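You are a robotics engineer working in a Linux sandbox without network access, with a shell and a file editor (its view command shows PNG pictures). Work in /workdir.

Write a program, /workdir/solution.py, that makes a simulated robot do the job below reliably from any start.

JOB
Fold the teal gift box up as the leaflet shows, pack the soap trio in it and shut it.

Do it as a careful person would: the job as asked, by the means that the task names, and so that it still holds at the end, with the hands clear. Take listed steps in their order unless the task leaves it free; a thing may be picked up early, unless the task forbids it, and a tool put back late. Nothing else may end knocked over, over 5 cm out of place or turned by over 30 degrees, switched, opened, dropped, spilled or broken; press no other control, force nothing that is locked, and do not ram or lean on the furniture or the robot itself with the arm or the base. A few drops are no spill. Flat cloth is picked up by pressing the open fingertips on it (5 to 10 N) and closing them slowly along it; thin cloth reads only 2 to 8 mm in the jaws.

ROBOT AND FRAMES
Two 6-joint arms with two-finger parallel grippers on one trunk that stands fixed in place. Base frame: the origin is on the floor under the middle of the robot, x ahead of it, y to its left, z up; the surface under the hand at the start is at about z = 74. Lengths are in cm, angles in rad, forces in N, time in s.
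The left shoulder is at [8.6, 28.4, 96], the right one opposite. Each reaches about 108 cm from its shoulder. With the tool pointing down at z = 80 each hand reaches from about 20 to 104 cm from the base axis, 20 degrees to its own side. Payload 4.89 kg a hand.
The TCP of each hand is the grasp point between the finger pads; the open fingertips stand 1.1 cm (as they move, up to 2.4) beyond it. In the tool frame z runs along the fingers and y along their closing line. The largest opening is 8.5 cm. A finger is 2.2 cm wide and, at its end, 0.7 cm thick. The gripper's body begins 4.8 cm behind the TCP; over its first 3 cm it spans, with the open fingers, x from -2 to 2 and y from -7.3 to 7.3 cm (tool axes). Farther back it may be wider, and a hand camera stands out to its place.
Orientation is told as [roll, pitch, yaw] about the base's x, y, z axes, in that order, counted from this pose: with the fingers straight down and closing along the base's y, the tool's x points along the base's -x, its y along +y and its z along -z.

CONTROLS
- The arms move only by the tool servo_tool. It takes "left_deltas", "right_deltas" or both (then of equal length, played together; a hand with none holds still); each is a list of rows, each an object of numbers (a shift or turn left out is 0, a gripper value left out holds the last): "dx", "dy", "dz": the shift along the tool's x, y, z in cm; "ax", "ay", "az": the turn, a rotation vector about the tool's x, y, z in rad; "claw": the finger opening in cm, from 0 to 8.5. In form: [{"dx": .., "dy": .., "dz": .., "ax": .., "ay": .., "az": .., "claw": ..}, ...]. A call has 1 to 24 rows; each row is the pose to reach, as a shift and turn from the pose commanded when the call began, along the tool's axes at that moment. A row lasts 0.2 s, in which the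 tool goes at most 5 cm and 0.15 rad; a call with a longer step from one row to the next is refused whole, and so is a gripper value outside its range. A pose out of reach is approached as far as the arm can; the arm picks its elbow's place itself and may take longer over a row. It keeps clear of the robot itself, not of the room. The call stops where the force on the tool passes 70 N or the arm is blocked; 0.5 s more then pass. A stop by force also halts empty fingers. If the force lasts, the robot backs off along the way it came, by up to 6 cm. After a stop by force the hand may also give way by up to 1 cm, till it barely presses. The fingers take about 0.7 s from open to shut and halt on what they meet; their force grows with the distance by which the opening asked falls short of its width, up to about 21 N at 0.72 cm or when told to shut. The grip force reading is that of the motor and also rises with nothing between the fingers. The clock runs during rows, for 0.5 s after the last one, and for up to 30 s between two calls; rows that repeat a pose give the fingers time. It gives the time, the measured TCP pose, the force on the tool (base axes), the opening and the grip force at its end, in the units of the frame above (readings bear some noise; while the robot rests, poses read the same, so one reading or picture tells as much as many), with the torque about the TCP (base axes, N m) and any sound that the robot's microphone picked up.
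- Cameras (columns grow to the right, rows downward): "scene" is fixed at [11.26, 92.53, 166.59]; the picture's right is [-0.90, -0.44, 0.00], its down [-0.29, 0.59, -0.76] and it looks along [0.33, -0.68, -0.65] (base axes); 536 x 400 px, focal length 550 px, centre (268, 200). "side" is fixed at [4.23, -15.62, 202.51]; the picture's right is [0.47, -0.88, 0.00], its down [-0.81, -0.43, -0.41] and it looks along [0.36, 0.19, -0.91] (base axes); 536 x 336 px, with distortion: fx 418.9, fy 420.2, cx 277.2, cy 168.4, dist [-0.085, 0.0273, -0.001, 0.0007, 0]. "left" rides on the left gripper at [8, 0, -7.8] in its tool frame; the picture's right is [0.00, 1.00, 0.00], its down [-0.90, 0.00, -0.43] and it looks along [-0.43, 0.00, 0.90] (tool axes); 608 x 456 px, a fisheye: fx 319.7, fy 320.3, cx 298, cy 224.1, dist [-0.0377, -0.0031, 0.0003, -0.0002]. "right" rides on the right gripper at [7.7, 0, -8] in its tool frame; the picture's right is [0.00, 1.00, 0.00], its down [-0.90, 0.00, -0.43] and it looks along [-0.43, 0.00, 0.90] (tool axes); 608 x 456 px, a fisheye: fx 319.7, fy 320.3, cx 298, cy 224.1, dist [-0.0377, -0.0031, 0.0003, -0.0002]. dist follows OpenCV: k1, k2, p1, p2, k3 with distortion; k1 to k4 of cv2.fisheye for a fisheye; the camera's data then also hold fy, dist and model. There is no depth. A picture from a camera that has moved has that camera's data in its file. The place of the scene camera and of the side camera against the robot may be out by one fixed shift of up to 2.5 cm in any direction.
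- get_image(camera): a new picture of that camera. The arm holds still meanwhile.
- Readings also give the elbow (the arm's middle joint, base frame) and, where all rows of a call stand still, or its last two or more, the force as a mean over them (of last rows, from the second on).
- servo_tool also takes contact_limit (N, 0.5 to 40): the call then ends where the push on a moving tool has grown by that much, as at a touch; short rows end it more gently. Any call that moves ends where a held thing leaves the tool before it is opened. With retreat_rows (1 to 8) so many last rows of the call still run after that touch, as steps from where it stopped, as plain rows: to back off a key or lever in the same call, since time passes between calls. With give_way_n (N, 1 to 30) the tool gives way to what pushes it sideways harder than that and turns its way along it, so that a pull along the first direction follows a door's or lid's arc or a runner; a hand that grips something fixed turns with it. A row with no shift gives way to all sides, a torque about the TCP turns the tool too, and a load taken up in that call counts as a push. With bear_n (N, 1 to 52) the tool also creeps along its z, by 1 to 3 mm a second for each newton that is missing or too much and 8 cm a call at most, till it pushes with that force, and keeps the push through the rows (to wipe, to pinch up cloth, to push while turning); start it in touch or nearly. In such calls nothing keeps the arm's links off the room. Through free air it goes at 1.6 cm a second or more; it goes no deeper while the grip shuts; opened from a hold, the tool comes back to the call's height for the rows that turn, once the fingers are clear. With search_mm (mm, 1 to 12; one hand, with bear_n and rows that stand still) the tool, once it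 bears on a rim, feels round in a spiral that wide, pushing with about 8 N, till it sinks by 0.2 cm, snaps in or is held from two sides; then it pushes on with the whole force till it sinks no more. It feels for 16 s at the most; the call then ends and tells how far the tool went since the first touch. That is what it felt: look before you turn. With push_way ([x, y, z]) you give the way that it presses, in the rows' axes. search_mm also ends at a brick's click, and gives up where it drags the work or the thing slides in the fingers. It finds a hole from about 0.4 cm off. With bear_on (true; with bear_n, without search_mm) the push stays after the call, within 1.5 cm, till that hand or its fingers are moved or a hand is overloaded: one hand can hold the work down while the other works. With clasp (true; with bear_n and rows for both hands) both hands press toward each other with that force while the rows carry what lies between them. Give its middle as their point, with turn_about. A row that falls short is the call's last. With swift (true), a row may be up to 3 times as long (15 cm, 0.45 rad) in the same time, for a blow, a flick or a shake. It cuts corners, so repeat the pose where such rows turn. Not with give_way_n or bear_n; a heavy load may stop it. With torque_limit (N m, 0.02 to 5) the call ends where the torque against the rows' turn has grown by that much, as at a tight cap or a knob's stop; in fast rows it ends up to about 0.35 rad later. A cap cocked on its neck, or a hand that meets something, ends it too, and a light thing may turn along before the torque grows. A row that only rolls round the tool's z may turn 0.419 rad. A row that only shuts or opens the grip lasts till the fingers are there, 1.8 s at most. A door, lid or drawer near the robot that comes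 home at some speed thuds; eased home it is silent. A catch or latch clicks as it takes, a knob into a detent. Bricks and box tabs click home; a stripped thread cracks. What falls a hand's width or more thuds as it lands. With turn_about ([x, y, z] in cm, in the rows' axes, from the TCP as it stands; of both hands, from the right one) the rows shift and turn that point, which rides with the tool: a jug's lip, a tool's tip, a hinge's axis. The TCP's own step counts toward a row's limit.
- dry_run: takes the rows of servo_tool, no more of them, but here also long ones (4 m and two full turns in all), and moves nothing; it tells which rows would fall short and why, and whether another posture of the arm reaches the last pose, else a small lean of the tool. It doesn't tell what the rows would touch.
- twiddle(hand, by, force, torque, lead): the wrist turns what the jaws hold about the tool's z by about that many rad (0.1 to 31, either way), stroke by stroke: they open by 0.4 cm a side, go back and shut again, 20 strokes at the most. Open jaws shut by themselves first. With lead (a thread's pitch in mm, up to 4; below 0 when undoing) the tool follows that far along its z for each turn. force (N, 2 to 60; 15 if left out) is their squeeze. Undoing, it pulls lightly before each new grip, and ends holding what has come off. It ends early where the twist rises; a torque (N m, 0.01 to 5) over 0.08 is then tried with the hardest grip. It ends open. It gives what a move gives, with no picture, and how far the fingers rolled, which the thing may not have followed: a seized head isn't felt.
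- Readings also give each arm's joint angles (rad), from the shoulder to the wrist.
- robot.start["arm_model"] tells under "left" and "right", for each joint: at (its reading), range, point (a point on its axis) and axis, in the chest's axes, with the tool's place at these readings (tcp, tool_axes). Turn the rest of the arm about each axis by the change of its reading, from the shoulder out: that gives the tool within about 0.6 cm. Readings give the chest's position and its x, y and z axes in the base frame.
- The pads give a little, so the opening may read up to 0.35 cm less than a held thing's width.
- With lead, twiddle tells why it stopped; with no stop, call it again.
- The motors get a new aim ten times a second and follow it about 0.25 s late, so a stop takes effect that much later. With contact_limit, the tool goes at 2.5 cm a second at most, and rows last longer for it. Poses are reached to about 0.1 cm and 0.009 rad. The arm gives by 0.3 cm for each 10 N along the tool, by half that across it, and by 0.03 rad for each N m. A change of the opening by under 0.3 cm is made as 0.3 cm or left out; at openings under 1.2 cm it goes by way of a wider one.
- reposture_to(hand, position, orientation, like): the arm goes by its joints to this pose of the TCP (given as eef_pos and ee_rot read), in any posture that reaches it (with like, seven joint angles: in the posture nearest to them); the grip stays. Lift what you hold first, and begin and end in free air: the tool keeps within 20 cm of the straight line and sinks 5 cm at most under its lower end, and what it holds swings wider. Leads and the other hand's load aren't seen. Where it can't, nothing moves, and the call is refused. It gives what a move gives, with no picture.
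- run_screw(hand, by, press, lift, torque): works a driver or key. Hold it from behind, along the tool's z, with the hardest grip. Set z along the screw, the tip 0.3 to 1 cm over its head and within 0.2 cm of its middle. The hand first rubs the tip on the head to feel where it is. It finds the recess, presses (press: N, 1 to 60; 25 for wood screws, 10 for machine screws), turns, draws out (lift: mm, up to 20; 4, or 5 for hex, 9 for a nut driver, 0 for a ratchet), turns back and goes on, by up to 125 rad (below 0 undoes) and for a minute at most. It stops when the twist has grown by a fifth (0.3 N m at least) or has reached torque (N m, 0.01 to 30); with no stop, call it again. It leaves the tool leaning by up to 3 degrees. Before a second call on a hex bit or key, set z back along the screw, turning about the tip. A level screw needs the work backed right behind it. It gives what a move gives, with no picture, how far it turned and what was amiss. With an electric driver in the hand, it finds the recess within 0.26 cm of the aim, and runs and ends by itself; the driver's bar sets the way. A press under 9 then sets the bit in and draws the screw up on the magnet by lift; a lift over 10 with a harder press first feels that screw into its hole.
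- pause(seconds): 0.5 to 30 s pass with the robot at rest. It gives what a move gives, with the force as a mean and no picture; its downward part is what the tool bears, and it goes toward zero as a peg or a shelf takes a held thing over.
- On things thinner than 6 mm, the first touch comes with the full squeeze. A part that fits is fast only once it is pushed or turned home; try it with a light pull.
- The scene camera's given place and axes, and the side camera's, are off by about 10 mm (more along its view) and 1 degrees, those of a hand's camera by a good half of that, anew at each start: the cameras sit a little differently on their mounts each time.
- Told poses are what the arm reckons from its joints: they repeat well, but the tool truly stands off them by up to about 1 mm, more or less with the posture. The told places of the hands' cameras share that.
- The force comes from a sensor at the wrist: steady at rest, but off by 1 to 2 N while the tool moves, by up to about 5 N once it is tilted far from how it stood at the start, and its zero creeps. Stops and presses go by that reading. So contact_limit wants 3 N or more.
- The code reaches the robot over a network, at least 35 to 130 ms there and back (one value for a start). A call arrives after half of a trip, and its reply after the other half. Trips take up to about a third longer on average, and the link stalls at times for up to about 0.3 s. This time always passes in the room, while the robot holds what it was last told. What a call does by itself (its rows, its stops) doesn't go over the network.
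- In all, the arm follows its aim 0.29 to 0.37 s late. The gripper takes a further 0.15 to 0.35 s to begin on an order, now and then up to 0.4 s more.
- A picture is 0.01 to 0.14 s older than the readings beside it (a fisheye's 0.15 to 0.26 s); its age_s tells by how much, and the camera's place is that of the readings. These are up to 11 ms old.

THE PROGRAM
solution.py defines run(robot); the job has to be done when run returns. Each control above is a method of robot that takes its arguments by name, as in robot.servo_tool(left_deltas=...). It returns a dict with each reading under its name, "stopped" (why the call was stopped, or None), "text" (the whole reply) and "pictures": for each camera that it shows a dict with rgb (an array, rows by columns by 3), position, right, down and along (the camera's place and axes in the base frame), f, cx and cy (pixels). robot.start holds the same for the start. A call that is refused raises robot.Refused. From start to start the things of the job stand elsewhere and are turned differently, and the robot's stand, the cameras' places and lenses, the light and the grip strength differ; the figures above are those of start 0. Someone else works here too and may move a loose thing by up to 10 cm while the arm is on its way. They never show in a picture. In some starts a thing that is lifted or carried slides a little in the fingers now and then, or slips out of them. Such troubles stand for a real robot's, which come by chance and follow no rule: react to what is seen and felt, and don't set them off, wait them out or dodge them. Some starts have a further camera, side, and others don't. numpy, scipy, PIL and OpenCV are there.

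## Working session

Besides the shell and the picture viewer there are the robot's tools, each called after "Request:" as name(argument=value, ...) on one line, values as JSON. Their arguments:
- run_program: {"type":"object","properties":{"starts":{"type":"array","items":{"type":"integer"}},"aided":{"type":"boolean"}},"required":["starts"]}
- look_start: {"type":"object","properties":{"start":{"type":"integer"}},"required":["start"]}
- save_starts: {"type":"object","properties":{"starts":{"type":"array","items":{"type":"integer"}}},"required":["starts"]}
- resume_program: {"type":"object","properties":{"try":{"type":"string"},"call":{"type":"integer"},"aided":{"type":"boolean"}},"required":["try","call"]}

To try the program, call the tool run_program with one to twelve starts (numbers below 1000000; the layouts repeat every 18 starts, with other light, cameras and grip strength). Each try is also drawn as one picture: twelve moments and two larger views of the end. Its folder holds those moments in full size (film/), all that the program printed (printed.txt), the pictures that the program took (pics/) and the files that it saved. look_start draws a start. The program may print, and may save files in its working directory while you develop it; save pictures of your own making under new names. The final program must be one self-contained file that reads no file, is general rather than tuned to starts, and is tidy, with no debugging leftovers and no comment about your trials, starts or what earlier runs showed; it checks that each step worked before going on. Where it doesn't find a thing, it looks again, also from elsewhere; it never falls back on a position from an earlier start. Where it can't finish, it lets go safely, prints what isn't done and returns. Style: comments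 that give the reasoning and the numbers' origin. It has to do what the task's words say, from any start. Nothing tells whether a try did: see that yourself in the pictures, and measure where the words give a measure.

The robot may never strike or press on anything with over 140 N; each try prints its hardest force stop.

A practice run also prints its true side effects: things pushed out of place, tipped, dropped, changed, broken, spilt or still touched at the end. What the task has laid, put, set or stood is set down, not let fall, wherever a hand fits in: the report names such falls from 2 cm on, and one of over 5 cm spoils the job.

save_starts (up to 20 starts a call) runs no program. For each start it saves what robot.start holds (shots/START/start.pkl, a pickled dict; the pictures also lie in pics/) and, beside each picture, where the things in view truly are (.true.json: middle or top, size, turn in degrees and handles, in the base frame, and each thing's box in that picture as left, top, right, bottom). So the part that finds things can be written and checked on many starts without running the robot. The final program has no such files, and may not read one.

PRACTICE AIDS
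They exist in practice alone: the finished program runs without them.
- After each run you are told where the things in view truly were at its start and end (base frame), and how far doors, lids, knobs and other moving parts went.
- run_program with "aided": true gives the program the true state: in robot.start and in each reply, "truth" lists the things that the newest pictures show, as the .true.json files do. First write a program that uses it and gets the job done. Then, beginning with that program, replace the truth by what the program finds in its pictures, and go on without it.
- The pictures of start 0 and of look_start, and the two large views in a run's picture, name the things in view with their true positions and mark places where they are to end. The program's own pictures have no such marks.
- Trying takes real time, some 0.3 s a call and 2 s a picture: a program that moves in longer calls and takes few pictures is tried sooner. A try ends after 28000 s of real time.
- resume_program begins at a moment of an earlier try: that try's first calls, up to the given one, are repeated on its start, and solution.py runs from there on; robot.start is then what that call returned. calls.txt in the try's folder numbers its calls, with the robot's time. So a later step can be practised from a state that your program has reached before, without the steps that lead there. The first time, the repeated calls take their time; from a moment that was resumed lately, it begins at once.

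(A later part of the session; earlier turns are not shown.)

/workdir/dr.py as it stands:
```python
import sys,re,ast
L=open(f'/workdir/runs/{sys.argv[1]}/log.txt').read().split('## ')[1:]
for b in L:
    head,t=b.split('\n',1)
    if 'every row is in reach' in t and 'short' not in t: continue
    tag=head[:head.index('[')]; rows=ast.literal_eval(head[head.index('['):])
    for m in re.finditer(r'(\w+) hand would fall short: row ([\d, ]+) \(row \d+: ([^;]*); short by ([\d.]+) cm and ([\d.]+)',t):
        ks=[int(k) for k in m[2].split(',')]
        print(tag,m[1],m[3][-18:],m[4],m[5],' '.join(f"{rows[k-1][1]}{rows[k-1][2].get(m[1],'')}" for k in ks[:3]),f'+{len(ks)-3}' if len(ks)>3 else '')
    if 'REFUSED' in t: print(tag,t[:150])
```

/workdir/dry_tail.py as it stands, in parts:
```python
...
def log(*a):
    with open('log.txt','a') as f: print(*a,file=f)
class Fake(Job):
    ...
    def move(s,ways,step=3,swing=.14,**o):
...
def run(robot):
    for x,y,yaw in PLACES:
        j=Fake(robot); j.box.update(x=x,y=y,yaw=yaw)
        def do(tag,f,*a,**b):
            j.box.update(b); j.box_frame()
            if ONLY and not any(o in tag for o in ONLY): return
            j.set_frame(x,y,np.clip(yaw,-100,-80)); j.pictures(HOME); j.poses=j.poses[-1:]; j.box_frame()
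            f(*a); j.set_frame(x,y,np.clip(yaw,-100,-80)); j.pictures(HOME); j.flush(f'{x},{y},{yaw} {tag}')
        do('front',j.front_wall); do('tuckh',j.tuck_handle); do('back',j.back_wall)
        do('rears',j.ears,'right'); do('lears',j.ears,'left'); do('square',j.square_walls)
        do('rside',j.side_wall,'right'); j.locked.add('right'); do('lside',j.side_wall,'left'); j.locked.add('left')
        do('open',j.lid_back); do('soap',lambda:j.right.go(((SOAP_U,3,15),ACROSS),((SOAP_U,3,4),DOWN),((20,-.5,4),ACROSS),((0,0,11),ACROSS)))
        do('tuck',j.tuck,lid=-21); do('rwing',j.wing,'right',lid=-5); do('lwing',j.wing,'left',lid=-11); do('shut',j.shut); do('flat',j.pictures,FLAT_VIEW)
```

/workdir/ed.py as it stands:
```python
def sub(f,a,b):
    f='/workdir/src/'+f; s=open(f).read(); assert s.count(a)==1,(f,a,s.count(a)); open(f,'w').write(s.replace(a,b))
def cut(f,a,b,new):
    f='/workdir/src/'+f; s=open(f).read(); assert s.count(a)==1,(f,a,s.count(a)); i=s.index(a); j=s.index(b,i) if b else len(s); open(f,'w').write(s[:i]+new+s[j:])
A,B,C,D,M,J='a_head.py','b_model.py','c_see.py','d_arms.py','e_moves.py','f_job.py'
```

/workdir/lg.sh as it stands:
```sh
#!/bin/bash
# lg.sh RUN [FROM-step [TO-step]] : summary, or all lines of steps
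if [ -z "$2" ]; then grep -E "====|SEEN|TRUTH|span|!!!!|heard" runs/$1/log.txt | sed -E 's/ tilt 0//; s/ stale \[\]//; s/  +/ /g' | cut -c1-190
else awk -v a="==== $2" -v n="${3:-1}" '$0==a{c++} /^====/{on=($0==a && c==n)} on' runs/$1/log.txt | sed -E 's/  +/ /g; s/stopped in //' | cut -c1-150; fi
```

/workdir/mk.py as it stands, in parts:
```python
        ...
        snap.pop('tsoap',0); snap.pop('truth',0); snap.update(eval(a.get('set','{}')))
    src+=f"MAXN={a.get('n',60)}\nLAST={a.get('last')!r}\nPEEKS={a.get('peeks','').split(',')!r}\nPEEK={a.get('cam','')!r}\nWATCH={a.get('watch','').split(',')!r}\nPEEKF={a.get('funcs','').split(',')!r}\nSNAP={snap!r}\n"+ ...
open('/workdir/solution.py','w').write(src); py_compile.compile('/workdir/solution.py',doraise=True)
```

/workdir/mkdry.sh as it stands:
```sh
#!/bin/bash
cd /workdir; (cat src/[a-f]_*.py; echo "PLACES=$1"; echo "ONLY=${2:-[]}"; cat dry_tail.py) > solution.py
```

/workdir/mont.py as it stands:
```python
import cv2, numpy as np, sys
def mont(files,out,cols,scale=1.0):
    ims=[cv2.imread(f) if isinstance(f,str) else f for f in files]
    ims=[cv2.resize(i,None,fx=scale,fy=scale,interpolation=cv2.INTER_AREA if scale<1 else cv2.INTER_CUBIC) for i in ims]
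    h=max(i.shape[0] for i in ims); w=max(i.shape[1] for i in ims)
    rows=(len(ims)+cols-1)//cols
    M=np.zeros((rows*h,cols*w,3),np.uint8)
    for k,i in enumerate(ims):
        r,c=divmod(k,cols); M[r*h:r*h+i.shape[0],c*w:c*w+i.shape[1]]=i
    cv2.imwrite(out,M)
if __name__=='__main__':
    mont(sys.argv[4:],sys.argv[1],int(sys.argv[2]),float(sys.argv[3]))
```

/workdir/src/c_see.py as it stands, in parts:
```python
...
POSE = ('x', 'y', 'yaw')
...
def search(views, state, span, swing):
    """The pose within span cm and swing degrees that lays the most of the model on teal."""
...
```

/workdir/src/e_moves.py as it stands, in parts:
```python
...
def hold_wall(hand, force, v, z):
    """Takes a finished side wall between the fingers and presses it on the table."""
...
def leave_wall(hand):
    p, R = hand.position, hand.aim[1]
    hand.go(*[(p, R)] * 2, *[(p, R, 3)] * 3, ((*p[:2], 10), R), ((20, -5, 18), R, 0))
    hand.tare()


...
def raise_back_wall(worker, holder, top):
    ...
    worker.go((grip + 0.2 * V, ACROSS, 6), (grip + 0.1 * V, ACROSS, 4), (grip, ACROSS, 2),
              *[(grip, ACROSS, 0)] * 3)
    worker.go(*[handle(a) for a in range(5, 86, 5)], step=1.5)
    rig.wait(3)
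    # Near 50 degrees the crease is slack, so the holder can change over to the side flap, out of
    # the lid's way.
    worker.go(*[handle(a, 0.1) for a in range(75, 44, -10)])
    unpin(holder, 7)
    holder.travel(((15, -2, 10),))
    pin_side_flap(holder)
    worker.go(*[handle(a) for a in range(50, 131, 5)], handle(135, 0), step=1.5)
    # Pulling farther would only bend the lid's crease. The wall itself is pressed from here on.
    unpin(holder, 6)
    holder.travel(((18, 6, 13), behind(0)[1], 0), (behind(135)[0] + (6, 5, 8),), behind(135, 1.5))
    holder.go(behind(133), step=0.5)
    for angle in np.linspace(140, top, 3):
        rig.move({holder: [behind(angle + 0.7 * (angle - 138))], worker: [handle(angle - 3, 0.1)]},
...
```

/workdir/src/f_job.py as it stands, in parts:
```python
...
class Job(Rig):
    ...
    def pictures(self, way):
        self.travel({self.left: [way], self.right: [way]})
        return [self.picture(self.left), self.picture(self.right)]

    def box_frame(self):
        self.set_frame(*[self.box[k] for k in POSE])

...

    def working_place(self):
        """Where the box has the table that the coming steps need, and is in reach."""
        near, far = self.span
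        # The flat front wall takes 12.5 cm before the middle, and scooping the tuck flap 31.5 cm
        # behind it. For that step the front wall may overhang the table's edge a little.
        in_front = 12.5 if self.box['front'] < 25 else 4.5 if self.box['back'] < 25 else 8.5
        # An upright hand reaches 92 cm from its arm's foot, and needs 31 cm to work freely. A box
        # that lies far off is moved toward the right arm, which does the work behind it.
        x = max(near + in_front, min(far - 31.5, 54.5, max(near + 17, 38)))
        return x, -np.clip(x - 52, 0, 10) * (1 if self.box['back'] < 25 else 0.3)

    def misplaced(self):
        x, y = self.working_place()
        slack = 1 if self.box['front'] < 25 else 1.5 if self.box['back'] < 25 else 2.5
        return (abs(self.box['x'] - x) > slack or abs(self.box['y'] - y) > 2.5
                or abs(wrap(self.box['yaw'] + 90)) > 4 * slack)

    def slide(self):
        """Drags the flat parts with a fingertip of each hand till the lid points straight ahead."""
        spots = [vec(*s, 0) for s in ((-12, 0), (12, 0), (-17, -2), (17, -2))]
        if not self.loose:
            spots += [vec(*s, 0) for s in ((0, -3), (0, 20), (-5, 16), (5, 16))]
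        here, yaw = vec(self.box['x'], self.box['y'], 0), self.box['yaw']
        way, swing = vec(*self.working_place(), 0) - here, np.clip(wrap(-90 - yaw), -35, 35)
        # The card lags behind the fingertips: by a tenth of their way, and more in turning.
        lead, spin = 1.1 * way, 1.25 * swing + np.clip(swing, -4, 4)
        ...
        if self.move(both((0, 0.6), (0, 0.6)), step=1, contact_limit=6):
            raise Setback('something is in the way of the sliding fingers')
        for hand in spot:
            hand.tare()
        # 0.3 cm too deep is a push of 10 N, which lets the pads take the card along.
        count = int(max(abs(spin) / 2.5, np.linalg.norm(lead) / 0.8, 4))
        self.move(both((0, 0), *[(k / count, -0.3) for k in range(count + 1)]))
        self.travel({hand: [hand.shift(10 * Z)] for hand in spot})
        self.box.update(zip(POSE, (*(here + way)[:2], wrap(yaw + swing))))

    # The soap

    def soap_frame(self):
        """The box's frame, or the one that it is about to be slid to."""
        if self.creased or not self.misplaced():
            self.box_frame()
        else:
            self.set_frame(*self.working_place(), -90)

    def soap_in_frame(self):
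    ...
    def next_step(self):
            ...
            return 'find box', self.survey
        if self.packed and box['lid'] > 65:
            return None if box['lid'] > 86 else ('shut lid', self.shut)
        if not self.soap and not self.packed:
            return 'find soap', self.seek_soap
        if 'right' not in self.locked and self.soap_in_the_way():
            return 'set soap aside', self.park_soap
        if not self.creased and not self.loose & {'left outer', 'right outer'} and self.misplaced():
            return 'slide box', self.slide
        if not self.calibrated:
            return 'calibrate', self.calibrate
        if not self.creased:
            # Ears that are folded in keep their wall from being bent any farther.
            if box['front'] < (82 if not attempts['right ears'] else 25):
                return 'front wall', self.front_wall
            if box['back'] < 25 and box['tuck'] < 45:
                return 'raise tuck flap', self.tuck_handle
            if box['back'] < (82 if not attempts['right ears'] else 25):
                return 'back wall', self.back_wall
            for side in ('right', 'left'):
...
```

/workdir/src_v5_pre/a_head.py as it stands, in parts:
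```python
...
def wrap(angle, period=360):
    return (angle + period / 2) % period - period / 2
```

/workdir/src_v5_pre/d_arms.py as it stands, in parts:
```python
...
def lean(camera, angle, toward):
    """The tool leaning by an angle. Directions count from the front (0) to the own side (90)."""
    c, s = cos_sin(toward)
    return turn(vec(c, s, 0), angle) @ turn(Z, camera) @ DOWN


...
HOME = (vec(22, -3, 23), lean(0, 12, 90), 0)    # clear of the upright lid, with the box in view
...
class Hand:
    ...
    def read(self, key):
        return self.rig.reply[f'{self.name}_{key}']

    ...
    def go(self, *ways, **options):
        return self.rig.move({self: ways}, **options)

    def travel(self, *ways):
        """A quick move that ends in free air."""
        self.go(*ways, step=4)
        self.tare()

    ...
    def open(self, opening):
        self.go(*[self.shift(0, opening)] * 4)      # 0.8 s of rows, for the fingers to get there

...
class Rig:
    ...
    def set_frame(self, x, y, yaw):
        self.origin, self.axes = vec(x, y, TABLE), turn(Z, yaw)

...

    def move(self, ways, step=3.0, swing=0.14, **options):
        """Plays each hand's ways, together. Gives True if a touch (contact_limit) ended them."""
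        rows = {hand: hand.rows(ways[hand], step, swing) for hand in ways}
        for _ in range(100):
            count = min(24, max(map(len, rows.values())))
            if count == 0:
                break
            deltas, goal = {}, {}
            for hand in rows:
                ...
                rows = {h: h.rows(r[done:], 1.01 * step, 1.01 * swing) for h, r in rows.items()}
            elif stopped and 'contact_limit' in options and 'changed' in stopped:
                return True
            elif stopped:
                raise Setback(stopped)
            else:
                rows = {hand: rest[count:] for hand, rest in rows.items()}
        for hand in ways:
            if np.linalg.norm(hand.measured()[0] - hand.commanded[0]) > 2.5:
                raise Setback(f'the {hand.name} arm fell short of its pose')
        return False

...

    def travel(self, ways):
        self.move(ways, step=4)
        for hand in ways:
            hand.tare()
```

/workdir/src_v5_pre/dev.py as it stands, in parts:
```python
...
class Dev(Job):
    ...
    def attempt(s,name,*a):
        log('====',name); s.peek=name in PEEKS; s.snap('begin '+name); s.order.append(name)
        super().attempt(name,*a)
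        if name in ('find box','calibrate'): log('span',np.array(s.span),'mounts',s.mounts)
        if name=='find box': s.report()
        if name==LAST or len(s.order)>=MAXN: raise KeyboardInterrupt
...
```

```bash
cd /workdir; python3 - <<'E'
import glob,re
for d in sorted(glob.glob('runs/0[67]*_start*')):
    try: t=open(d+'/log.txt').read()
    except: continue
    parts=t.split('==== ')
    up=False; last=''
    for p in parts[1:]:
        name=p.split('\n')[0]
        if name=='back wall': up=True
        seen=re.findall(r'TRUTH +(\([^)]*\))',p)
        if name=='slide box' and up:
            L=[l for l in p.split('\n') if 'slide:' in l]
            print(d[5:],last,'->',seen[-1:], ' | '.join(' '.join(re.findall(r'F=\[[^\]]*\]',l))+(' STOP' if 'passed' in l else '') for l in L[2:-1]))
        if seen: last=seen[-1]
E
./lg.sh 076_start321 "slide box" 2 | cut -c1-200; grep "====\|TRUTH" runs/076_start321/log.txt | cut -c1-40 | paste - - | head -14
```

```text
060_start6 (62.53 -10.00 -88.5) -> ['(65.97 -10.00 -89.1)'] F=[ 1.6 -2.7  8.9] F=[ 0.2 -1.4  7.4] | F=[ 0.  -3.6  6.1] F=[-0.5 -3.1  7.3]
062_start6 (62.60 -10.13 -90.0) -> ['(65.87 -10.00 -90.3)'] F=[-0.7 -3.4  5.6] F=[-0.4 -3.5  7.3]
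068_start6 (63.43 -9.67 -90.3) -> ['(66.13 -3.37 -89.7)'] F=[-3.  -1.   6.6] F=[ 3.3 -1.3  6.8]
==== slide box
 [40] slide:1231 l p=[10.46 -5.13 12.72] F=[ 0.1 -0.1 0.7] w=0.0 r p=[16.53 4.75 12.89] F=[-1.1 -0.5 -1.3] w=0.0 
 [41] slide:1232 l p=[10.55 -5.17 3.4 ] F=[-0.1 -0.2 0.3] w=0.0 r p=[16.52 4.66 3.5 ] F=[-0.2 -0.2 0.4] w=0.0 
 [42] slide:1238 l p=[13.24 -2.25 2.67] F=[-0.7 -3.8 7.5] w=0.0 r p=[14.48 -8.2 2.57] F=[0.9 0.7 1.2] w=0.0 
 [43] slide:1239 l p=[13.37 -2.22 12.41] F=[-0.1 0.2 -1.2] w=0.0 r p=[14.51 -8.25 12.51] F=[ 0.2 -0.2 -1. ] w=0.0 
 [44] pictures:1089 l p=[21.97 -2.97 22.98] F=[0.1 0.6 0.6] w=0.0 r p=[21.96 -2.92 23.01] F=[1.1 1.2 1.3] w=0.0 
[48] t=75 SEEN (47.45 -0.32 -83.7) agree 0.98 soap [ 48.04 -29.53 179.83 0.97]
 TRUTH (47.12 -0.24 -83.5) tilt 0 soap ([47.7, -29.4, 75.4], -180.0) stale []
==== find box	      TRUTH  (48.96 21.10 -41.7)  tilt 0
==== set soap aside	      TRUTH  (48.98 21.10 -41.6)  tilt 0
==== slide box	      TRUTH  (48.00 -1.84 -67.9)  tilt 0
==== slide box	      TRUTH  (47.12 -0.24 -83.5)  tilt 0
==== slide box	      TRUTH  (45.96 -0.01 -88.4)  tilt 0
==== slide box	      TRUTH  (44.96 0.09 -90.3)  tilt 0 
==== calibrate	      TRUTH  (44.96 0.09 -90.3)  tilt 0 
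==== front wall	      TRUTH  (44.51 0.33 -90.0) front=90
==== raise tuck flap	      TRUTH  (45.21 0.47 -90.0) front=90
==== back wall	      TRUTH  (45.57 0.40 -90.3) front=90
==== right ears	      TRUTH  (45.70 0.50 -90.0) front=89
==== left ears	      TRUTH  (45.70 0.43 -90.0) front=84
==== square walls	      TRUTH  (44.90 0.43 -92.4) front=84
==== right side wall	      TRUTH  (45.00 0.60 -92.5) front=84
```

```bash
cd /workdir; cat > solution.py <<'E'
def run(robot):
    print(robot.start['text'][:1500])
    for c in ('left','right','side','scene'):
        try: robot.get_image(camera=c)
        except robot.Refused: pass
E
```

```text
(no output)
```

Request:
resume_program(try="075_start321", call=260)

```text
start 321: the program ran to its end; ended at 504 s after 4 calls; force stops 1, the hardest at 70 N; side effects: soap box is still touched; soap box right side is still touched; soap box right inner is still touched; picture: runs/078_start321/film.png
truly, at the start (base frame, cm): teal gift box middle [49.0, 21.1, 74.1], turned -41.0 degrees; soap trio middle [56.2, -27.8, 75.4], turned -109.0 degrees; teal gift box inside top [49.2, 21.4, 74.3], turned -41.0 degrees; teal gift box tuck flap middle [65.0, 39.3, 74.1], turned to -0.0 degrees (shut 90.0, open 0.0); teal gift box lid middle [59.8, 33.4, 74.1], turned to -0.0 degrees (shut 90.0, open 0.0); teal gift box right front ear middle [52.2, 7.4, 74.1], turned to -0.0 degrees (shut 90.0, open 0.0); teal gift box left lid wing middle [52.3, 40.2, 74.1], turned to 0.0 degrees (shut 90.0, open 0.0); teal gift box right lid wing middle [67.5, 26.8, 74.1], turned to 0.0 degrees (shut 90.0, open 0.0); teal gift box right inner wall middle [62.4, 9.2, 74.1], turned to 0.0 degrees (shut 90.0, open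 0.0); teal gift box back wall middle [54.5, 27.3, 74.1], turned to -0.0 degrees (shut 90.0, open 0.0); teal gift box right wall top middle [60.2, 11.2, 74.1], turned to 0.0 degrees (shut 90.0, open 0.0); teal gift box left back ear middle [45.8, 34.8, 74.1], turned to 0.0 degrees (shut 90.0, open 0.0); teal gift box right outer wall middle [58.0, 13.2, 74.1], turned to -0.0 degrees (shut 90.0, open 0.0); teal gift box right back ear middle [63.0, 19.6, 74.1], turned to 0.0 degrees (shut 90.0, open 0.0); leaflet middle [86.7, 16.2, 87.3], turned -91.0 degrees; teal gift box left outer wall middle [40.0, 29.0, 74.1], turned to -0.0 degrees (shut 90.0, open 0.0)
truly, at the end (base frame, cm): teal gift box middle [45.4, 0.8, 74.2], turned -92.0 degrees; soap trio middle [47.7, -29.4, 75.4], turned -180.0 degrees; teal gift box inside top [45.8, 0.8, 74.3], turned -92.0 degrees; teal gift box right inner wall middle [45.1, -7.1, 77.0], turned to 72.2 degrees (shut 90.0, open 0.0); teal gift box right outer wall middle [45.1, -8.5, 76.8], turned to 88.8 degrees (shut 90.0, open 0.0); teal gift box right wall top middle [45.1, -8.2, 79.5], turned to 90.3 degrees (shut 90.0, open 0.0); teal gift box right front ear middle [41.7, -8.1, 76.8], turned to 89.4 degrees (shut 90.0, open 0.0); teal gift box front wall middle [39.5, 1.0, 76.8], turned to 86.2 degrees (shut 90.0, open 0.0); teal gift box left front ear middle [42.3, 10.0, 76.8], turned to 88.2 degrees (shut 90.0, open 0.0); teal gift box back wall middle [51.0, 0.6, 76.8], turned to 90.0 degrees (shut 90.0, open 0.0); teal gift box left back ear middle [48.8, 9.8, 76.7], turned to 88.4 degrees (shut 90.0, open 0.0); teal gift box left outer wall middle [45.8, 12.8, 74.2], turned to 0.3 degrees (shut 90.0, open 0.0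); teal gift box right lid wing middle [50.6, -9.5, 85.1], turned to 0.1 degrees (shut 90.0, open 0.0); teal gift box lid middle [50.9, 0.6, 84.9], turned to 1.0 degrees (shut 90.0, open 0.0); teal gift box left wall top middle [45.9, 15.8, 74.2], turned to -0.3 degrees (shut 90.0, open 0.0); teal gift box left lid wing middle [51.2, 10.8, 85.1], turned to 0.2 degrees (shut 90.0, open 0.0)
truly, parts that move: teal gift box tuck flap turns from 90 (shut) to 0 (open) degrees: -0 at the start, -26.5 to 115.9 on the way, 1.7 at the end; teal gift box lid turns from 90 (shut) to 0 (open) degrees: -0 at the start, -6.1 to 6.1 on the way, 1 at the end; teal gift box right front ear turns from 90 (shut) to 0 (open) degrees: -0 at the start, -48.4 to 156.6 on the way, 89.4 at the end; teal gift box left lid wing turns from 90 (shut) to 0 (open) degrees: 0 at the start, 0 to 0.2 on the way, 0.2 at the end; teal gift box right lid wing turns from 90 (shut) to 0 (open) degrees: 0 at the start, 0 to 0.2 on the way, 0.1 at the end; teal gift box right inner wall turns from 90 (shut) to 0 (open) degrees: 0 at the start, -13 to 77.4 on the way, 72.2 at the end; teal gift box back wall turns from 90 (shut) to 0 (open) degrees: -0 at the start, -0.1 to 151.3 on the way, 90 at the end; teal gift box right wall top turns from 90 (shut) to 0 (open) degrees: 0 at the start, -0.3 to 116.7 on the way, 90.3 at the end
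clock: 503.6
left_eef_pos: [44.67, 3.94, 76.87]
left_ee_rot: [-0.243, -0.401, -0.693]
left_contact_force: [-0.4, 1.3, 2.7]
left_moment: [0.09, 0.1, -0.03]
left_width: 0.0
left_grip_force: 34.7
left_joint angles: [0.363, 0.524, 0.0, 2.306, 3.133, 1.213, -0.325]
left_elbow: [25.6, 33.83, 132.79]
right_eef_pos: [43.8, -7.6, 77.96]
right_ee_rot: [0.01, 0.002, -0.038]
right_contact_force: [-0.4, -1.4, 0.9]
right_moment: [0.19, -0.32, -0.07]
right_width: 2.16
right_grip_force: 16.0
right_joint angles: [0.468, 0.422, 0.0, 2.131, 2.557, 1.562, 0.506]
right_elbow: [21.21, -33.52, 134.8]
right joints allow a turn about the tool's z of: [2.443, -3.491]
chest position: [0.01, -0.0, 96.01]
chest axes: [[1.0, 0.0, 0.0], [0.0, 1.0, 0.0001], [0.0, -0.0001, 1.0]]
stops so far: 1, the hardest at 70 N
stopped in row 1 (left hand): the force on the tool passed its limit at 70 N (the readings are from after the stop); the commanded pose is now the measured one
```

```bash
cd /workdir; ls runs/078_start321/pics; python3 mont.py v/a.png 2 1.0 $(ls runs/078_start321/pics/*.png | tail -4); ./lg.sh 076_start321 "right side wall" 1 | cut -c1-170 | tail -32
```

```text
305_left.json
305_left.png
306_right.json
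306_right.png
307_side.json
307_side.png
308_scene.json
308_scene.png
 [260] crease_side_flap:902 <l [ 3.21 -0.83 2.76] [ 3. -5. 29.]> r p=[13.82 -1.21 14.17] F=[-0.3 -0. -0.2] w=7.04 
 [261] crease_side_flap:906 <l [ 3.21 -0.82 2.76] [ 3. -4. 28.]> r p=[14.41 -1.15 2.7 ] F=[2.3 0.5 3.8] w=2.2 
 [262] crease_side_flap:908 <l [ 3.21 -0.82 2.76] [ 3. -4. 29.]> r p=[14.11 -1.15 2.58] F=[9.4 0.1 4.1] w=2.28 
 [263] crease_side_flap:908 <l [ 3.21 -0.82 2.76] [ 3. -4. 28.]> r p=[13.83 -1.16 2.71] F=[12.7 -1.1 4.6] w=2.4 
 [264] crease_side_flap:908 <l [ 3.21 -0.82 2.76] [ 3. -5. 29.]> r p=[13.36 -1.13 2.66] F=[13.4 -0.2 4. ] w=2.36 
 [265] crease_side_flap:908 <l [ 3.22 -0.82 2.76] [ 3. -4. 28.]> r p=[13.75 -1.15 3.02] F=[14. -3.4 12.1] w=0.28 
 [266] crease_side_flap:908 <l [ 3.22 -0.82 2.76] [ 3. -4. 28.]> r p=[13.7 -1.15 3. ] F=[12.7 -3. 11.6] w=0.28 
 [267] crease_side_flap:918 <l [ 3.22 -0.82 2.76] [ 3. -4. 29.]> r p=[13.59 -1.16 3. ] F=[13.1 0.1 8.5] w=0.28 
 [269] crease_side_flap:920 <l [ 3.23 -0.81 2.76] [ 3. -4. 28.]> r p=[13.18 -1.16 5.49] F=[-3. -0.6 -1.7] w=0.28 
 [270] crease_side_flap:921 <l [ 3.22 -0.81 2.76] [ 3. -4. 28.]> r p=[13.18 -1.2 5.51] F=[-1.2 -1.3 -0.1] w=4.0 
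 [271] crease_side_flap:922 <l [ 3.21 -0.8 2.76] [ 5. -7. 29.]> r p=[13.96 -1.16 12.8 ] F=[-0.1 -0.5 -0.5] w=4.0 
 [272] close_side_wall:927 <l [ 3.21 -0.81 2.76] [ 5. -4. 28.]> r p=[21.2 -1.21 6.19] F=[2.7 3.5 0.4] w=5.0 
 [273] close_side_wall:930 <l [ 3.21 -0.8 2.76] [ 5. -4. 29.]> r p=[ 8.71 -1.12 6.89] F=[ 2.1 -0.1 0.6] w=5.0 
 [274] close_side_wall:932 <l [ 3.21 -0.8 2.76] [ 4. -4. 29.]> r p=[ 7.86 -1.12 6.51] F=[-0.2 -0.7 0.8] w=4.64 
 [275] close_side_wall:932 <l [ 3.21 -0.8 2.76] [ 4. -4. 29.]> r p=[ 7.33 -1.15 5.69] F=[-1.8 -2.3 0.4] w=4.36 
 [276] close_side_wall:932 <l [ 3.21 -0.8 2.76] [ 5. -4. 29.]> r p=[ 7.72 -1.15 4.18] F=[-3.4 -3.6 1.6] w=3.68 
 [277] close_side_wall:932 <l [ 3.21 -0.8 2.76] [ 5. -4. 29.]> r p=[ 8.11 -1.14 3.84] F=[-4.1 -2.1 0.9] w=2.68 
 [278] close_side_wall:932 <l [ 3.16 -0.79 2.76] [ 2. -3. 31.]> r p=[ 8.49 -1.17 3.93] F=[-9.1 -5.7 2.2] w=1.96 
 [279] close_side_wall:932 <l [ 3.16 -0.79 2.76] [ 2. -3. 31.]> r p=[ 8.93 -1.15 4.03] F=[-7.2 -3.8 5.3] w=0.92 
 [280] close_side_wall:943 <l [ 3.16 -0.79 2.76] [ 2. -2. 30.]> r p=[ 8.92 -1.15 4.01] F=[ -2.6 -10.5 32.6] w=0.92 
 [281] close_side_wall:944 <l [ 3.16 -0.79 2.76] [ 2. -3. 30.]> r p=[ 8.92 -1.15 4. ] F=[-2.8 -6.7 4.5] w=0.92 
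 [282] close_side_wall:945 <l [ 3.16 -0.78 2.76] [ 2. -3. 31.]> r p=[ 8.92 -1.19 4.02] F=[-2.9 -3.1 -0.2] w=3.0 ['heard: click, click'] 
 [283] close_side_wall:946 <l [ 3.16 -0.78 2.76] [ 2. -3. 30.]> r p=[ 8.94 -1.13 9.85] F=[-2.4 -2.8 -0.9] w=3.0 
 [284] close_side_wall:949 <l [ 3.16 -0.78 2.76] [ 2. -4. 30.]> r p=[ 8.8 -1.14 9.89] F=[-0.1 -0. 0.6] w=0.0 
 [285] close_side_wall:950 <l [ 3.16 -0.78 2.76] [ 2. -3. 31.]> r p=[ 8.78 -1.2 8.13] F=[0.1 0. 0.4] w=0.0 
 [286] close_side_wall:951 <l [ 3.16 -0.78 2.76] [ 2. -2. 30.]> r p=[ 8.72 -1.26 7.89] F=[-0.3 -3.3 16.6] w=0.0 
 [287] close_side_wall:952 <l [ 3.16 -0.78 2.76] [ 2. -3. 30.]> r p=[ 8.79 -1.19 11.32] F=[ 0. -0.2 0. ] w=0.0 
 [288] side_wall:1407 <l [ 3.16 -0.78 2.76] [ 2. -3. 31.]> r p=[22.02 -3.06 22.94] F=[ 0.6 0.9 -0.4] w=0.0 
 [289] unpin:654 l p=[ 3.22 -0.8 11.47] F=[-0.2 0.1 -0.3] w=0.0 
 [290] pictures:1089 l p=[22.04 -2.97 22.95] F=[-0.4 0.1 -0.1] w=0.0 r p=[22.05 -2.89 23.02] F=[0.1 0. 0.6] w=0.0 
[294] t=552 SEEN (45.00 0.56 -92.4) front=89 back=91 Lfe=89 Lbe=90 Rfe=90 Rbe=90 Ro=90 Rt=93 Ri=87 agree 0.93 soap [ 47.67 -29.44 -180.11 0.97]
 TRUTH (45.00 0.60 -92.5) front=84 back=92 Lfe=87 Lbe=88 Rfe=90 Rbe=90 Ro=90 Rt=91 Ri=89 tilt 0 soap ([47.7, -29.4, 75.4], -180.0) stale ['back', 'fro
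```

View /workdir/v/a.png

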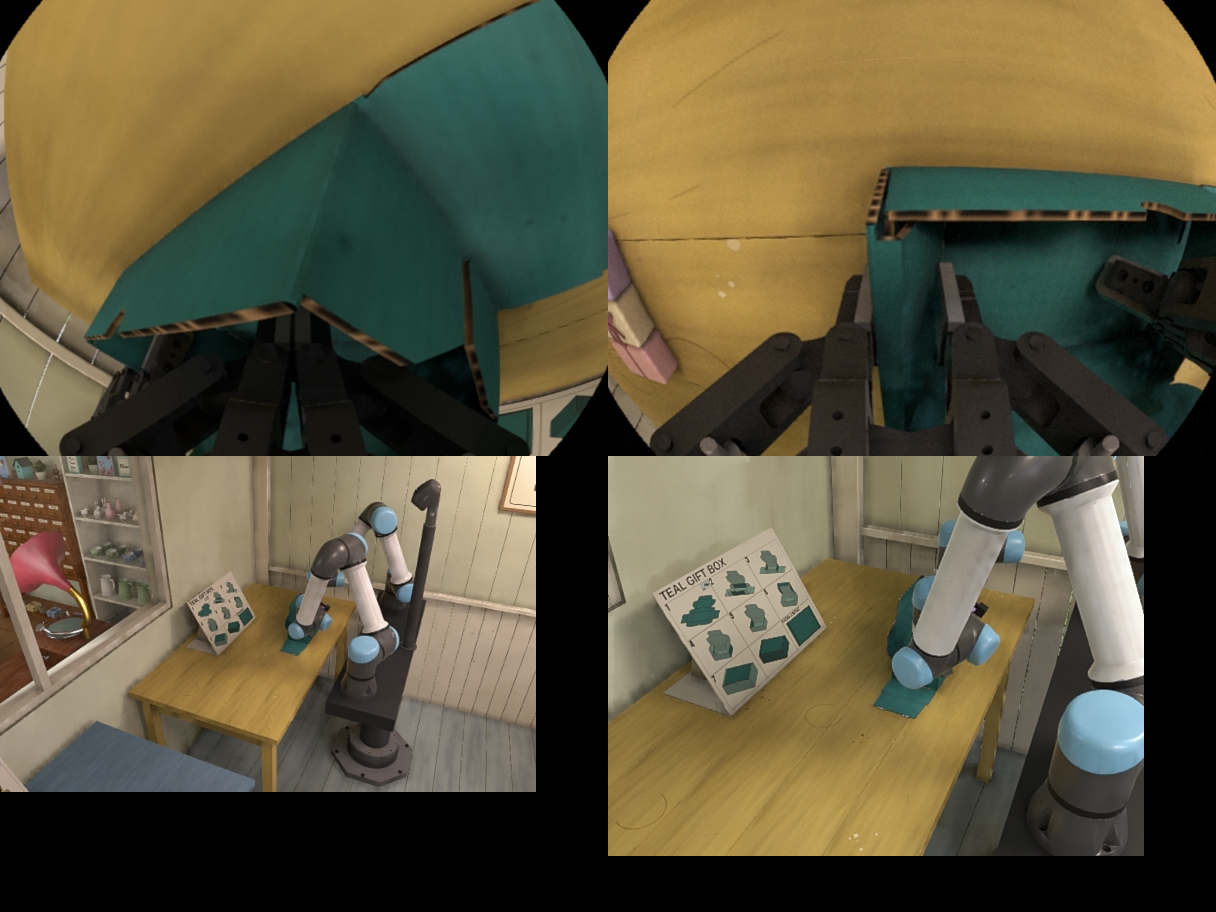

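```bash
cd /workdir; grep -H "passed its limit" runs/0[5-7]*/log.txt | cut -c1-190 | sed 's/runs\///; s/\/log.txt//' | tail -20; echo; python3 - <<'E'
import glob,re,numpy as np
rows=[]
for d in sorted(glob.glob('runs/0[67]*_start*')):
    try: t=open(d+'/log.txt').read()
    except: continue
    x=None
    for p in t.split('==== ')[1:]:
        name=p.split('\n')[0]
        m=re.search(r'confirm \(([-\d.]+)',p)
        L=p.split('\n')
        for i,l in enumerate(L):
            if 'scoop' in l and 'changed' in l and i+1<len(L):
                f=re.search(r'p=\[([^\]]*)\] F=\[([^\]]*)\]',L[i+1]); f0=re.search(r'p=\[([^\]]*)\] F=\[([^\]]*)\]',l)
                if f and m: rows.append((name,float(m[1]),*map(float,f[2].split()),float(f[1].split()[2])-float(f0[1].split()[2])))
for n in sorted({r[0] for r in rows}):
    a=np.array([r[1:] for r in rows if r[0]==n]); print(n,len(a))
    for lo,hi in((30,38),(38,48),(48,70)):
        b=a[(a[:,0]>=lo)&(a[:,0]<hi)]
        if len(b): print('   x',lo,hi,len(b),'Fz mean %.1f max %.1f'%(b[:,3].mean(),b[:,3].max()),'Fxy max %.1f'%np.hypot(b[:,1],b[:,2]).max())
E
```

```text
068_start9:  [94] slide:1190 l p=[10.42 -2.76  2.7 ] F=[0.6 0.  2.7] w=0.0 r p=[18.05  2.1   2.72] F=[-0.1  0.3 -0.3] w=0.0  stopped in row 6 (left hand): the force on the tool 
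068_start9:!!!! Setback('stopped in row 6 (left hand): the force on the tool passed its limit at 70 N (the readings are from after the stop); the commanded pose is no
068_start9:  [106] slide:1190 l p=[10.4  -2.59  2.7 ] F=[1.2 0.7 2. ] w=0.0 r p=[18.18  1.91  2.68] F=[ 0.   0.1 -0.5] w=0.0  stopped in row 6 (left hand): the force on the tool
068_start9:!!!! Setback('stopped in row 6 (left hand): the force on the tool passed its limit at 70 N (the readings are from after the stop); the commanded pose is no
068_start9:  [118] slide:1190 l p=[10.24 -2.05  2.67] F=[0.8 0.  3.3] w=0.0 r p=[18.33  1.4   2.69] F=[-0.4 -0.7  0.7] w=0.0  stopped in row 6 (left hand): the force on the tool
068_start9:!!!! Setback('stopped in row 6 (left hand): the force on the tool passed its limit at 92 N (the readings are from after the stop); the commanded pose is no
068_start9:  [130] slide:1190 l p=[10.96 -2.03  2.69] F=[0.9 0.8 2.1] w=0.0 r p=[17.8   1.4   2.72] F=[-0.2  0.2 -0.5] w=0.0  stopped in row 5 (left hand): the force on the tool
068_start9:!!!! Setback('stopped in row 5 (left hand): the force on the tool passed its limit at 73 N (the readings are from after the stop); the commanded pose is no
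068_start9:  [142] slide:1190 l p=[10.82 -1.8   2.71] F=[-0.6  0.1  0.9] w=0.0 r p=[17.92  1.13  2.73] F=[1.  0.4 0.1] w=0.0  stopped in row 5 (left hand): the force on the tool
068_start9:!!!! Setback('stopped in row 5 (left hand): the force on the tool passed its limit at 77 N (the readings are from after the stop); the commanded pose is no
068_start9:  [154] slide:1190 l p=[11.03 -1.53  2.68] F=[0.9 0.8 0.5] w=0.0 r p=[17.72  0.96  2.7 ] F=[-0.  -0.3  0. ] w=0.0  stopped in row 5 (left hand): the force on the tool
068_start9:!!!! Setback('stopped in row 5 (left hand): the force on the tool passed its limit at 84 N (the readings are from after the stop); the commanded pose is no
068_start9:  [166] slide:1190 l p=[11.12 -1.42  2.69] F=[0.7 0.  1.4] w=0.0 r p=[12.46  2.04  2.69] F=[0.1 0.1 0.2] w=0.0  stopped in row 5 (left hand): the force on the tool pa
068_start9:!!!! Setback('stopped in row 5 (left hand): the force on the tool passed its limit at 70 N (the readings are from after the stop); the commanded pose is no
068_start9:  [178] slide:1190 l p=[10.92 -1.01  2.71] F=[0.7 0.5 1.1] w=0.0 r p=[12.74  1.8   2.71] F=[ 0.5 -0.   0.7] w=0.0  stopped in row 5 (left hand): the force on the tool
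068_start9:!!!! Setback('stopped in row 5 (left hand): the force on the tool passed its limit at 78 N (the readings are from after the stop); the commanded pose is no
068_start9:  [190] slide:1190 l p=[11.2  -0.67  2.7 ] F=[0.3 0.7 1.4] w=0.0 r p=[12.52  1.56  2.69] F=[-0.1  0.3  0.7] w=0.0  stopped in row 5 (left hand): the force on the tool
068_start9:!!!! Setback('stopped in row 5 (left hand): the force on the tool passed its limit at 88 N (the readings are from after the stop); the commanded pose is no
068_start9:  [202] slide:1190 l p=[11.58 -0.99  2.7 ] F=[0.9 0.1 1.3] w=0.0 r p=[12.19  1.5   2.7 ] F=[-0.5 -0.5 -0.1] w=0.0  stopped in row 5 (left hand): the force on the tool
068_start9:!!!! Setback('stopped in row 5 (left hand): the force on the tool passed its limit at 70 N (the readings are from after the stop); the commanded pose is no

front wall 32
   x 30 38 10 Fz mean 3.8 max 5.8 Fxy max 6.9
   x 38 48 16 Fz mean 3.7 max 6.4 Fxy max 4.6
   x 48 70 3 Fz mean 4.4 max 5.7 Fxy max 3.5
left side wall 28
   x 30 38 10 Fz mean 4.5 max 10.3 Fxy max 4.3
   x 38 48 10 Fz mean 3.2 max 6.0 Fxy max 4.1
   x 48 70 8 Fz mean 3.4 max 4.7 Fxy max 3.6
raise tuck flap 26
   x 30 38 10 Fz mean 2.5 max 3.5 Fxy max 4.0
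   x 38 48 10 Fz mean 2.6 max 3.2 Fxy max 2.9
   x 48 70 6 Fz mean 2.3 max 3.4 Fxy max 4.9
right side wall 32
   x 30 38 12 Fz mean 4.7 max 14.1 Fxy max 6.1
   x 38 48 10 Fz mean 3.0 max 6.3 Fxy max 3.6
   x 48 70 10 Fz mean 2.7 max 5.2 Fxy max 3.7
```

```bash
cd /workdir; cp -r src src_v5; python3 - <<'E'
from ed import *
cut(J,"    def working_place(self):","    def slide(self):",'''    def working_place(self):
        """Where the box has the table that the coming steps need, and is in reach."""
        near, far = self.span
        # The flat front wall takes 12.5 cm before the middle, and scooping the tuck flap 31.5 cm
        # behind it. For that step the front wall may overhang the table's edge a little.
        lid_flat = self.box['back'] < 25
        in_front = 12.5 if self.box['front'] < 25 else 4.5 if lid_flat else 8.5
        behind = 31.5 if lid_flat else 24
        # A wrist must keep 27 cm from its arm's foot, so rolling a side wall over wants the box
        # 42 cm out. An upright hand reaches 92 cm from that foot, so a box that lies far off is
        # moved toward the right arm, which does the work behind it.
        x = max(near + in_front, min(far - behind, 54.5, max(near + 17, 42)))
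        return x, -np.clip(x - 52, 0, 10) * (1 if lid_flat else 0.3)

    def misplaced(self):
        # The farther the folding has come, the less room it takes and the less the place matters.
        slack = 1 if self.box['front'] < 25 else 1.5 if self.box['back'] < 25 else 2
        slack = 4 if len(self.locked) == 2 else slack
        x, y = self.working_place()
        return (abs(self.box['x'] - x) > slack or abs(self.box['y'] - y) > max(slack, 2.5)
                or abs(wrap(self.box['yaw'] + 90)) > 2 + 2 * slack)

''')
sub(J,"""        self.box.update(zip(POSE, (*(here + way)[:2], wrap(yaw + swing))))
""","""        self.box.update(zip(POSE, (*(here + way)[:2], wrap(yaw + swing))))

    def drag(self):
        \"\"\"Takes a box that has been shifted by its finished right wall, and draws it back.\"\"\"
        hold_wall(self.right, 5, -3.2, 3.3)
        grip = self.right.aim
        self.box.update(zip(POSE, (*self.working_place(), -90)))
        self.box_frame()
        self.right.go(grip, step=1, swing=0.05)
        leave_wall(self.right)
""")
sub(J,"""            return 'slide box', self.slide
""","""            return 'slide box', self.slide
        if 'right' in self.locked and box['lid'] < 15 and self.misplaced():
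            return 'drag box', self.drag
""")
sub(J,"""        self.travel({self.left: [way], self.right: [way]})
""","""        # A camera that cannot quite get to its place still tells where it was.
        self.travel({self.left: [way], self.right: [way]}, short=15)
""")
sub(D,"def move(self, ways, step=3.0, swing=0.14, **options):","def move(self, ways, step=3.0, swing=0.14, short=2.5, **options):")
sub(D,"hand.commanded[0]) > 2.5:","hand.commanded[0]) > short:")
sub(D,"""    def travel(self, ways):
        self.move(ways, step=4)
""","""    def travel(self, ways, **options):
        self.move(ways, step=4, **options)
""")
E
sed -i "s/do('rears'/do('drag',lambda:(setattr(j,'span',(17.5,65)),j.drag(),j.box.update(x=x,y=y,yaw=yaw)),back=90,front=90); do('rears'/" dry_tail.py
./mkdry.sh "[(39,2.5,-96),(39,-2.5,-96),(39,2.5,-84),(39,-2.5,-84),(37.5,0,-97),(37.5,0,-83),(32,2.5,-95),(32,-2.5,-85),(68,-0.5,-96),(68,-0.5,-84),(68,-5.5,-96),(68,-5.5,-84)]"
```

```text
(no output)
```

Request:
run_program(starts=[315], aided=true)

```text
start 315: the program ran to its end; ended at 25 s after 492 calls; force stops 0; side effects: none; picture: runs/079_start315/film.png
truly, at the start (base frame, cm): teal gift box middle [36.3, 22.0, 74.1], turned -64.0 degrees; soap trio middle [41.3, -13.3, 75.4], turned -110.0 degrees; teal gift box inside top [36.7, 22.1, 74.3], turned -64.0 degrees; teal gift box right inner wall middle [44.2, 5.9, 74.1], turned to 0.0 degrees (shut 90.0, open 0.0); teal gift box left lid wing middle [46.8, 38.3, 74.1], turned to 0.0 degrees (shut 90.0, open 0.0); teal gift box right wall top middle [42.9, 8.5, 74.1], turned to 0.0 degrees (shut 90.0, open 0.0); leaflet middle [75.9, 16.1, 87.3], turned -97.0 degrees; teal gift box right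 back ear middle [48.7, 15.2, 74.1], turned to 0.0 degrees (shut 90.0, open 0.0); teal gift box tuck flap middle [58.1, 32.6, 74.1], turned to -0.0 degrees (shut 90.0, open 0.0); teal gift box right outer wall middle [41.6, 11.2, 74.1], turned to -0.0 degrees (shut 90.0, open 0.0); teal gift box right lid wing middle [55.6, 20.1, 74.1], turned to 0.0 degrees (shut 90.0, open 0.0); teal gift box lid middle [51.1, 29.2, 74.1], turned to -0.0 degrees (shut 90.0, open 0.0); teal gift box left back ear middle [38.6, 35.8, 74.1], turned to 0.0 degrees (shut 90.0, open 0.0); teal gift box right front ear middle [34.0, 8.1, 74.1], turned to -0.0 degrees (shut 90.0, open 0.0); teal gift box back wall middle [43.8, 25.6, 74.1], turned to -0.0 degrees (shut 90.0, open 0.0); teal gift box left inner wall middle [28.5, 38.1, 74.1], turned to 0.0 degrees (shut 90.0, open 0.0)
truly, at the end (base frame, cm): teal gift box middle [36.3, 22.0, 74.1], turned -64.0 degrees; soap trio middle [41.3, -13.3, 75.4], turned -110.0 degrees; teal gift box inside top [36.7, 22.1, 74.3], turned -64.0 degrees; teal gift box right inner wall middle [44.2, 5.9, 74.1], turned to 0.0 degrees (shut 90.0, open 0.0); teal gift box left lid wing middle [46.8, 38.3, 74.1], turned to 0.0 degrees (shut 90.0, open 0.0); teal gift box right wall top middle [42.9, 8.5, 74.1], turned to 0.0 degrees (shut 90.0, open 0.0); leaflet middle [75.9, 16.1, 87.3], turned -97.0 degrees; teal gift box right back ear middle [48.7, 15.2, 74.1], turned to 0.0 degrees (shut 90.0, open 0.0); teal gift box tuck flap middle [58.1, 32.6, 74.1], turned to -0.0 degrees (shut 90.0, open 0.0); teal gift box right outer wall middle [41.6, 11.2, 74.1], turned to -0.0 degrees (shut 90.0, open 0.0); teal gift box right lid wing middle [55.6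, 20.1, 74.1], turned to 0.0 degrees (shut 90.0, open 0.0); teal gift box lid middle [51.1, 29.2, 74.1], turned to -0.0 degrees (shut 90.0, open 0.0); teal gift box left back ear middle [38.6, 35.8, 74.1], turned to 0.0 degrees (shut 90.0, open 0.0); teal gift box right front ear middle [34.0, 8.1, 74.1], turned to -0.0 degrees (shut 90.0, open 0.0); teal gift box back wall middle [43.8, 25.6, 74.1], turned to -0.0 degrees (shut 90.0, open 0.0); teal gift box left inner wall middle [28.5, 38.1, 74.1], turned to 0.0 degrees (shut 90.0, open 0.0)
truly, parts that move: teal gift box right inner wall turns from 90 (shut) to 0 (open) degrees: 0 at the start, 0 to 0 on the way, 0 at the end; teal gift box left lid wing turns from 90 (shut) to 0 (open) degrees: 0 at the start, 0 to 0 on the way, 0 at the end; teal gift box right wall top turns from 90 (shut) to 0 (open) degrees: 0 at the start, 0 to 0 on the way, 0 at the end; teal gift box right back ear turns from 90 (shut) to 0 (open) degrees: 0 at the start, 0 to 0 on the way, 0 at the end; teal gift box tuck flap turns from 90 (shut) to 0 (open) degrees: -0 at the start, -0 to -0 on the way, -0 at the end; teal gift box right outer wall turns from 90 (shut) to 0 (open) degrees: -0 at the start, -0 to -0 on the way, -0 at the end; teal gift box right lid wing turns from 90 (shut) to 0 (open) degrees: 0 at the start, 0 to 0 on the way, 0 at the end; teal gift box lid turns from 90 (shut) to 0 (open) degrees: -0 at the start, -0 to -0 on the way, -0 at the end
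```

```bash
cd /workdir; python3 dr.py $(ls runs | tail -1) | cut -c1-190
```

```text
37.5,0,-97 rside 28  right t the robot's body 0.9 0.035 close_side_wall:927[21.2, -1.2, 6.2] 
37.5,0,-83 lside 28  left t the robot's body 0.7 0.035 close_side_wall:927[21.2, -1.2, 6.2] 
32,2.5,-95 back 14  left t the robot's body 0.5 0.0 raise_back_wall:822[15.0, -2.0, 10.0] 
32,2.5,-95 lears 14  left t the robot's body 4.2 0.0 bend_ear:858[18.5, -3.4, 11.9] bend_ear:853[12.1, -11.8, 13.0] 
32,2.5,-95 rside 28  right t the robot's body 4.0 0.192 close_side_wall:927[21.2, -1.2, 6.2] close_side_wall:930[15.2, -1.2, 6.4] close_side_wall:930[12.2, -1.2, 6.7] 
32,2.5,-95 rwing 14  right t the robot's body 6.0 0.14 bend_wing:1009[13.8, -0.5, 15.3] pinned:1383[17.9, -1.8, 19.1] 
32,2.5,-95 flat 0  right t the robot's body 0.8 0.122 pictures:1090[18.7, -1.7, 17.0] pictures:1090[17.0, -1.0, 14.0] pictures:1090[18.7, -1.7, 17.0] 
32,-2.5,-85 back 14  left t the robot's body 2.9 0.0 raise_back_wall:822[15.0, -2.0, 10.0] pin:638[15.8, -1.3, 9.8] 
32,-2.5,-85 rears 14  right t the robot's body 4.2 0.0 bend_ear:858[18.5, -3.4, 11.9] bend_ear:853[12.1, -11.8, 13.0] 
32,-2.5,-85 lside 28  left t the robot's body 4.0 0.192 close_side_wall:927[21.2, -1.2, 6.2] close_side_wall:930[15.2, -1.2, 6.4] close_side_wall:930[12.2, -1.2, 6.7] 
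32,-2.5,-85 flat 0  left t the robot's body 0.8 0.122 pictures:1090[18.7, -1.7, 17.0] pictures:1090[17.0, -1.0, 14.0] pictures:1090[18.7, -1.7, 17.0] 
68,-0.5,-96 tuckh 0  right s at the shoulder) 7.3 0.0 scoop:1558[2.0, 28.4, 8.4] scoop:1558[2.0, 28.4, 2.4] raise_tuck:770[2.0, 24.8, 5.5] +1
68,-0.5,-96 back 0  right s at the shoulder) 1.6 0.07 raise_back_wall:811[-0.0, 22.3, 12.1] raise_back_wall:812[-0.0, 22.3, 3.1] 
68,-0.5,-84 tuckh 0  right s at the shoulder) 5.7 0.0 scoop:1558[9.0, 25.2, 11.2] scoop:1558[2.0, 28.4, 8.4] scoop:1558[2.0, 28.4, 2.4] +3
68,-0.5,-84 tuckh 14  right s at the shoulder) 3.4 0.017 raise_tuck:772[8.0, 24.5, 10.5] raise_tuck:772[14.0, 22.0, 14.0] 
68,-0.5,-84 back 0  right s at the shoulder) 4.3 0.192 raise_back_wall:811[0.0, 22.3, 12.1] raise_back_wall:812[0.0, 22.3, 3.1] raise_back_wall:816[-0.0, 21.9, 6.0] +2
68,-0.5,-84 shut 0  right s at the shoulder) 1.4 0.227 shut_lid:1030[3.5, 10.1, 22.0] shut_lid:1030[1.5, 9.8, 20.0] 
68,-5.5,-96 tuckh 0  right s at the shoulder) 5.0 0.0 scoop:1558[2.0, 28.4, 8.4] scoop:1558[2.0, 28.4, 2.4] raise_tuck:772[2.0, 26.9, 7.0] 
68,-5.5,-84 tuckh 0  right s at the shoulder) 2.6 0.0 scoop:1558[9.0, 25.2, 11.2] scoop:1558[2.0, 28.4, 8.4] scoop:1558[2.0, 28.4, 2.4] +2
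68,-5.5,-84 tuckh 14  right s at the shoulder) 1.1 0.0 raise_tuck:772[8.0, 24.5, 10.5] 
68,-5.5,-84 back 0  right s at the shoulder) 1.6 0.07 raise_back_wall:811[0.0, 22.3, 12.1] raise_back_wall:812[0.0, 22.3, 3.1] 
68,-5.5,-84 shut 0  right s at the shoulder) 0.6 0.087 shut_lid:1030[3.5, 10.1, 22.0] 
```

```bash
cd /workdir; python3 - <<'E'
from ed import *
sub(M,"holder.travel(((15, -2, 10),))","holder.travel(((15, 0, 10), lean(0, 20, 90)))")
sub(J,"slack = 4 if len(self.locked) == 2 else slack","slack = 3 if len(self.locked) == 2 else slack")
sub('dev.py',"""        log('====',name); s.peek""","""        if name in SHOVE:
            dx,dy,da=SHOVE.pop(name); log('SHOVE',name,dx,dy,da); s.box_frame(); hold_wall(s.right,5,-3.2,3.3); g=s.right.aim
            s.set_frame(s.box['x']+dx,s.box['y']+dy,s.box['yaw']+da); s.right.go(g,step=1,swing=0.05); leave_wall(s.right)
            s.box_frame(); s.right.travel(HOME)
        log('====',name); s.peek""")
s=open('mk.py').read()
s=s.replace('src+=f"MAXN=','src+=f"SHOVE={a.get(\'shove\',\'{}\')}\\nMAXN=')
open('mk.py','w').write(s)
E
./mkdry.sh "[(32,2.5,-95),(32,-2.5,-85),(32,2.5,-85),(32,-2.5,-95),(63.5,-7.5,-85),(63.5,-7.5,-95)]" "['front','tuckh','back']"
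```

```text
(no output)
```

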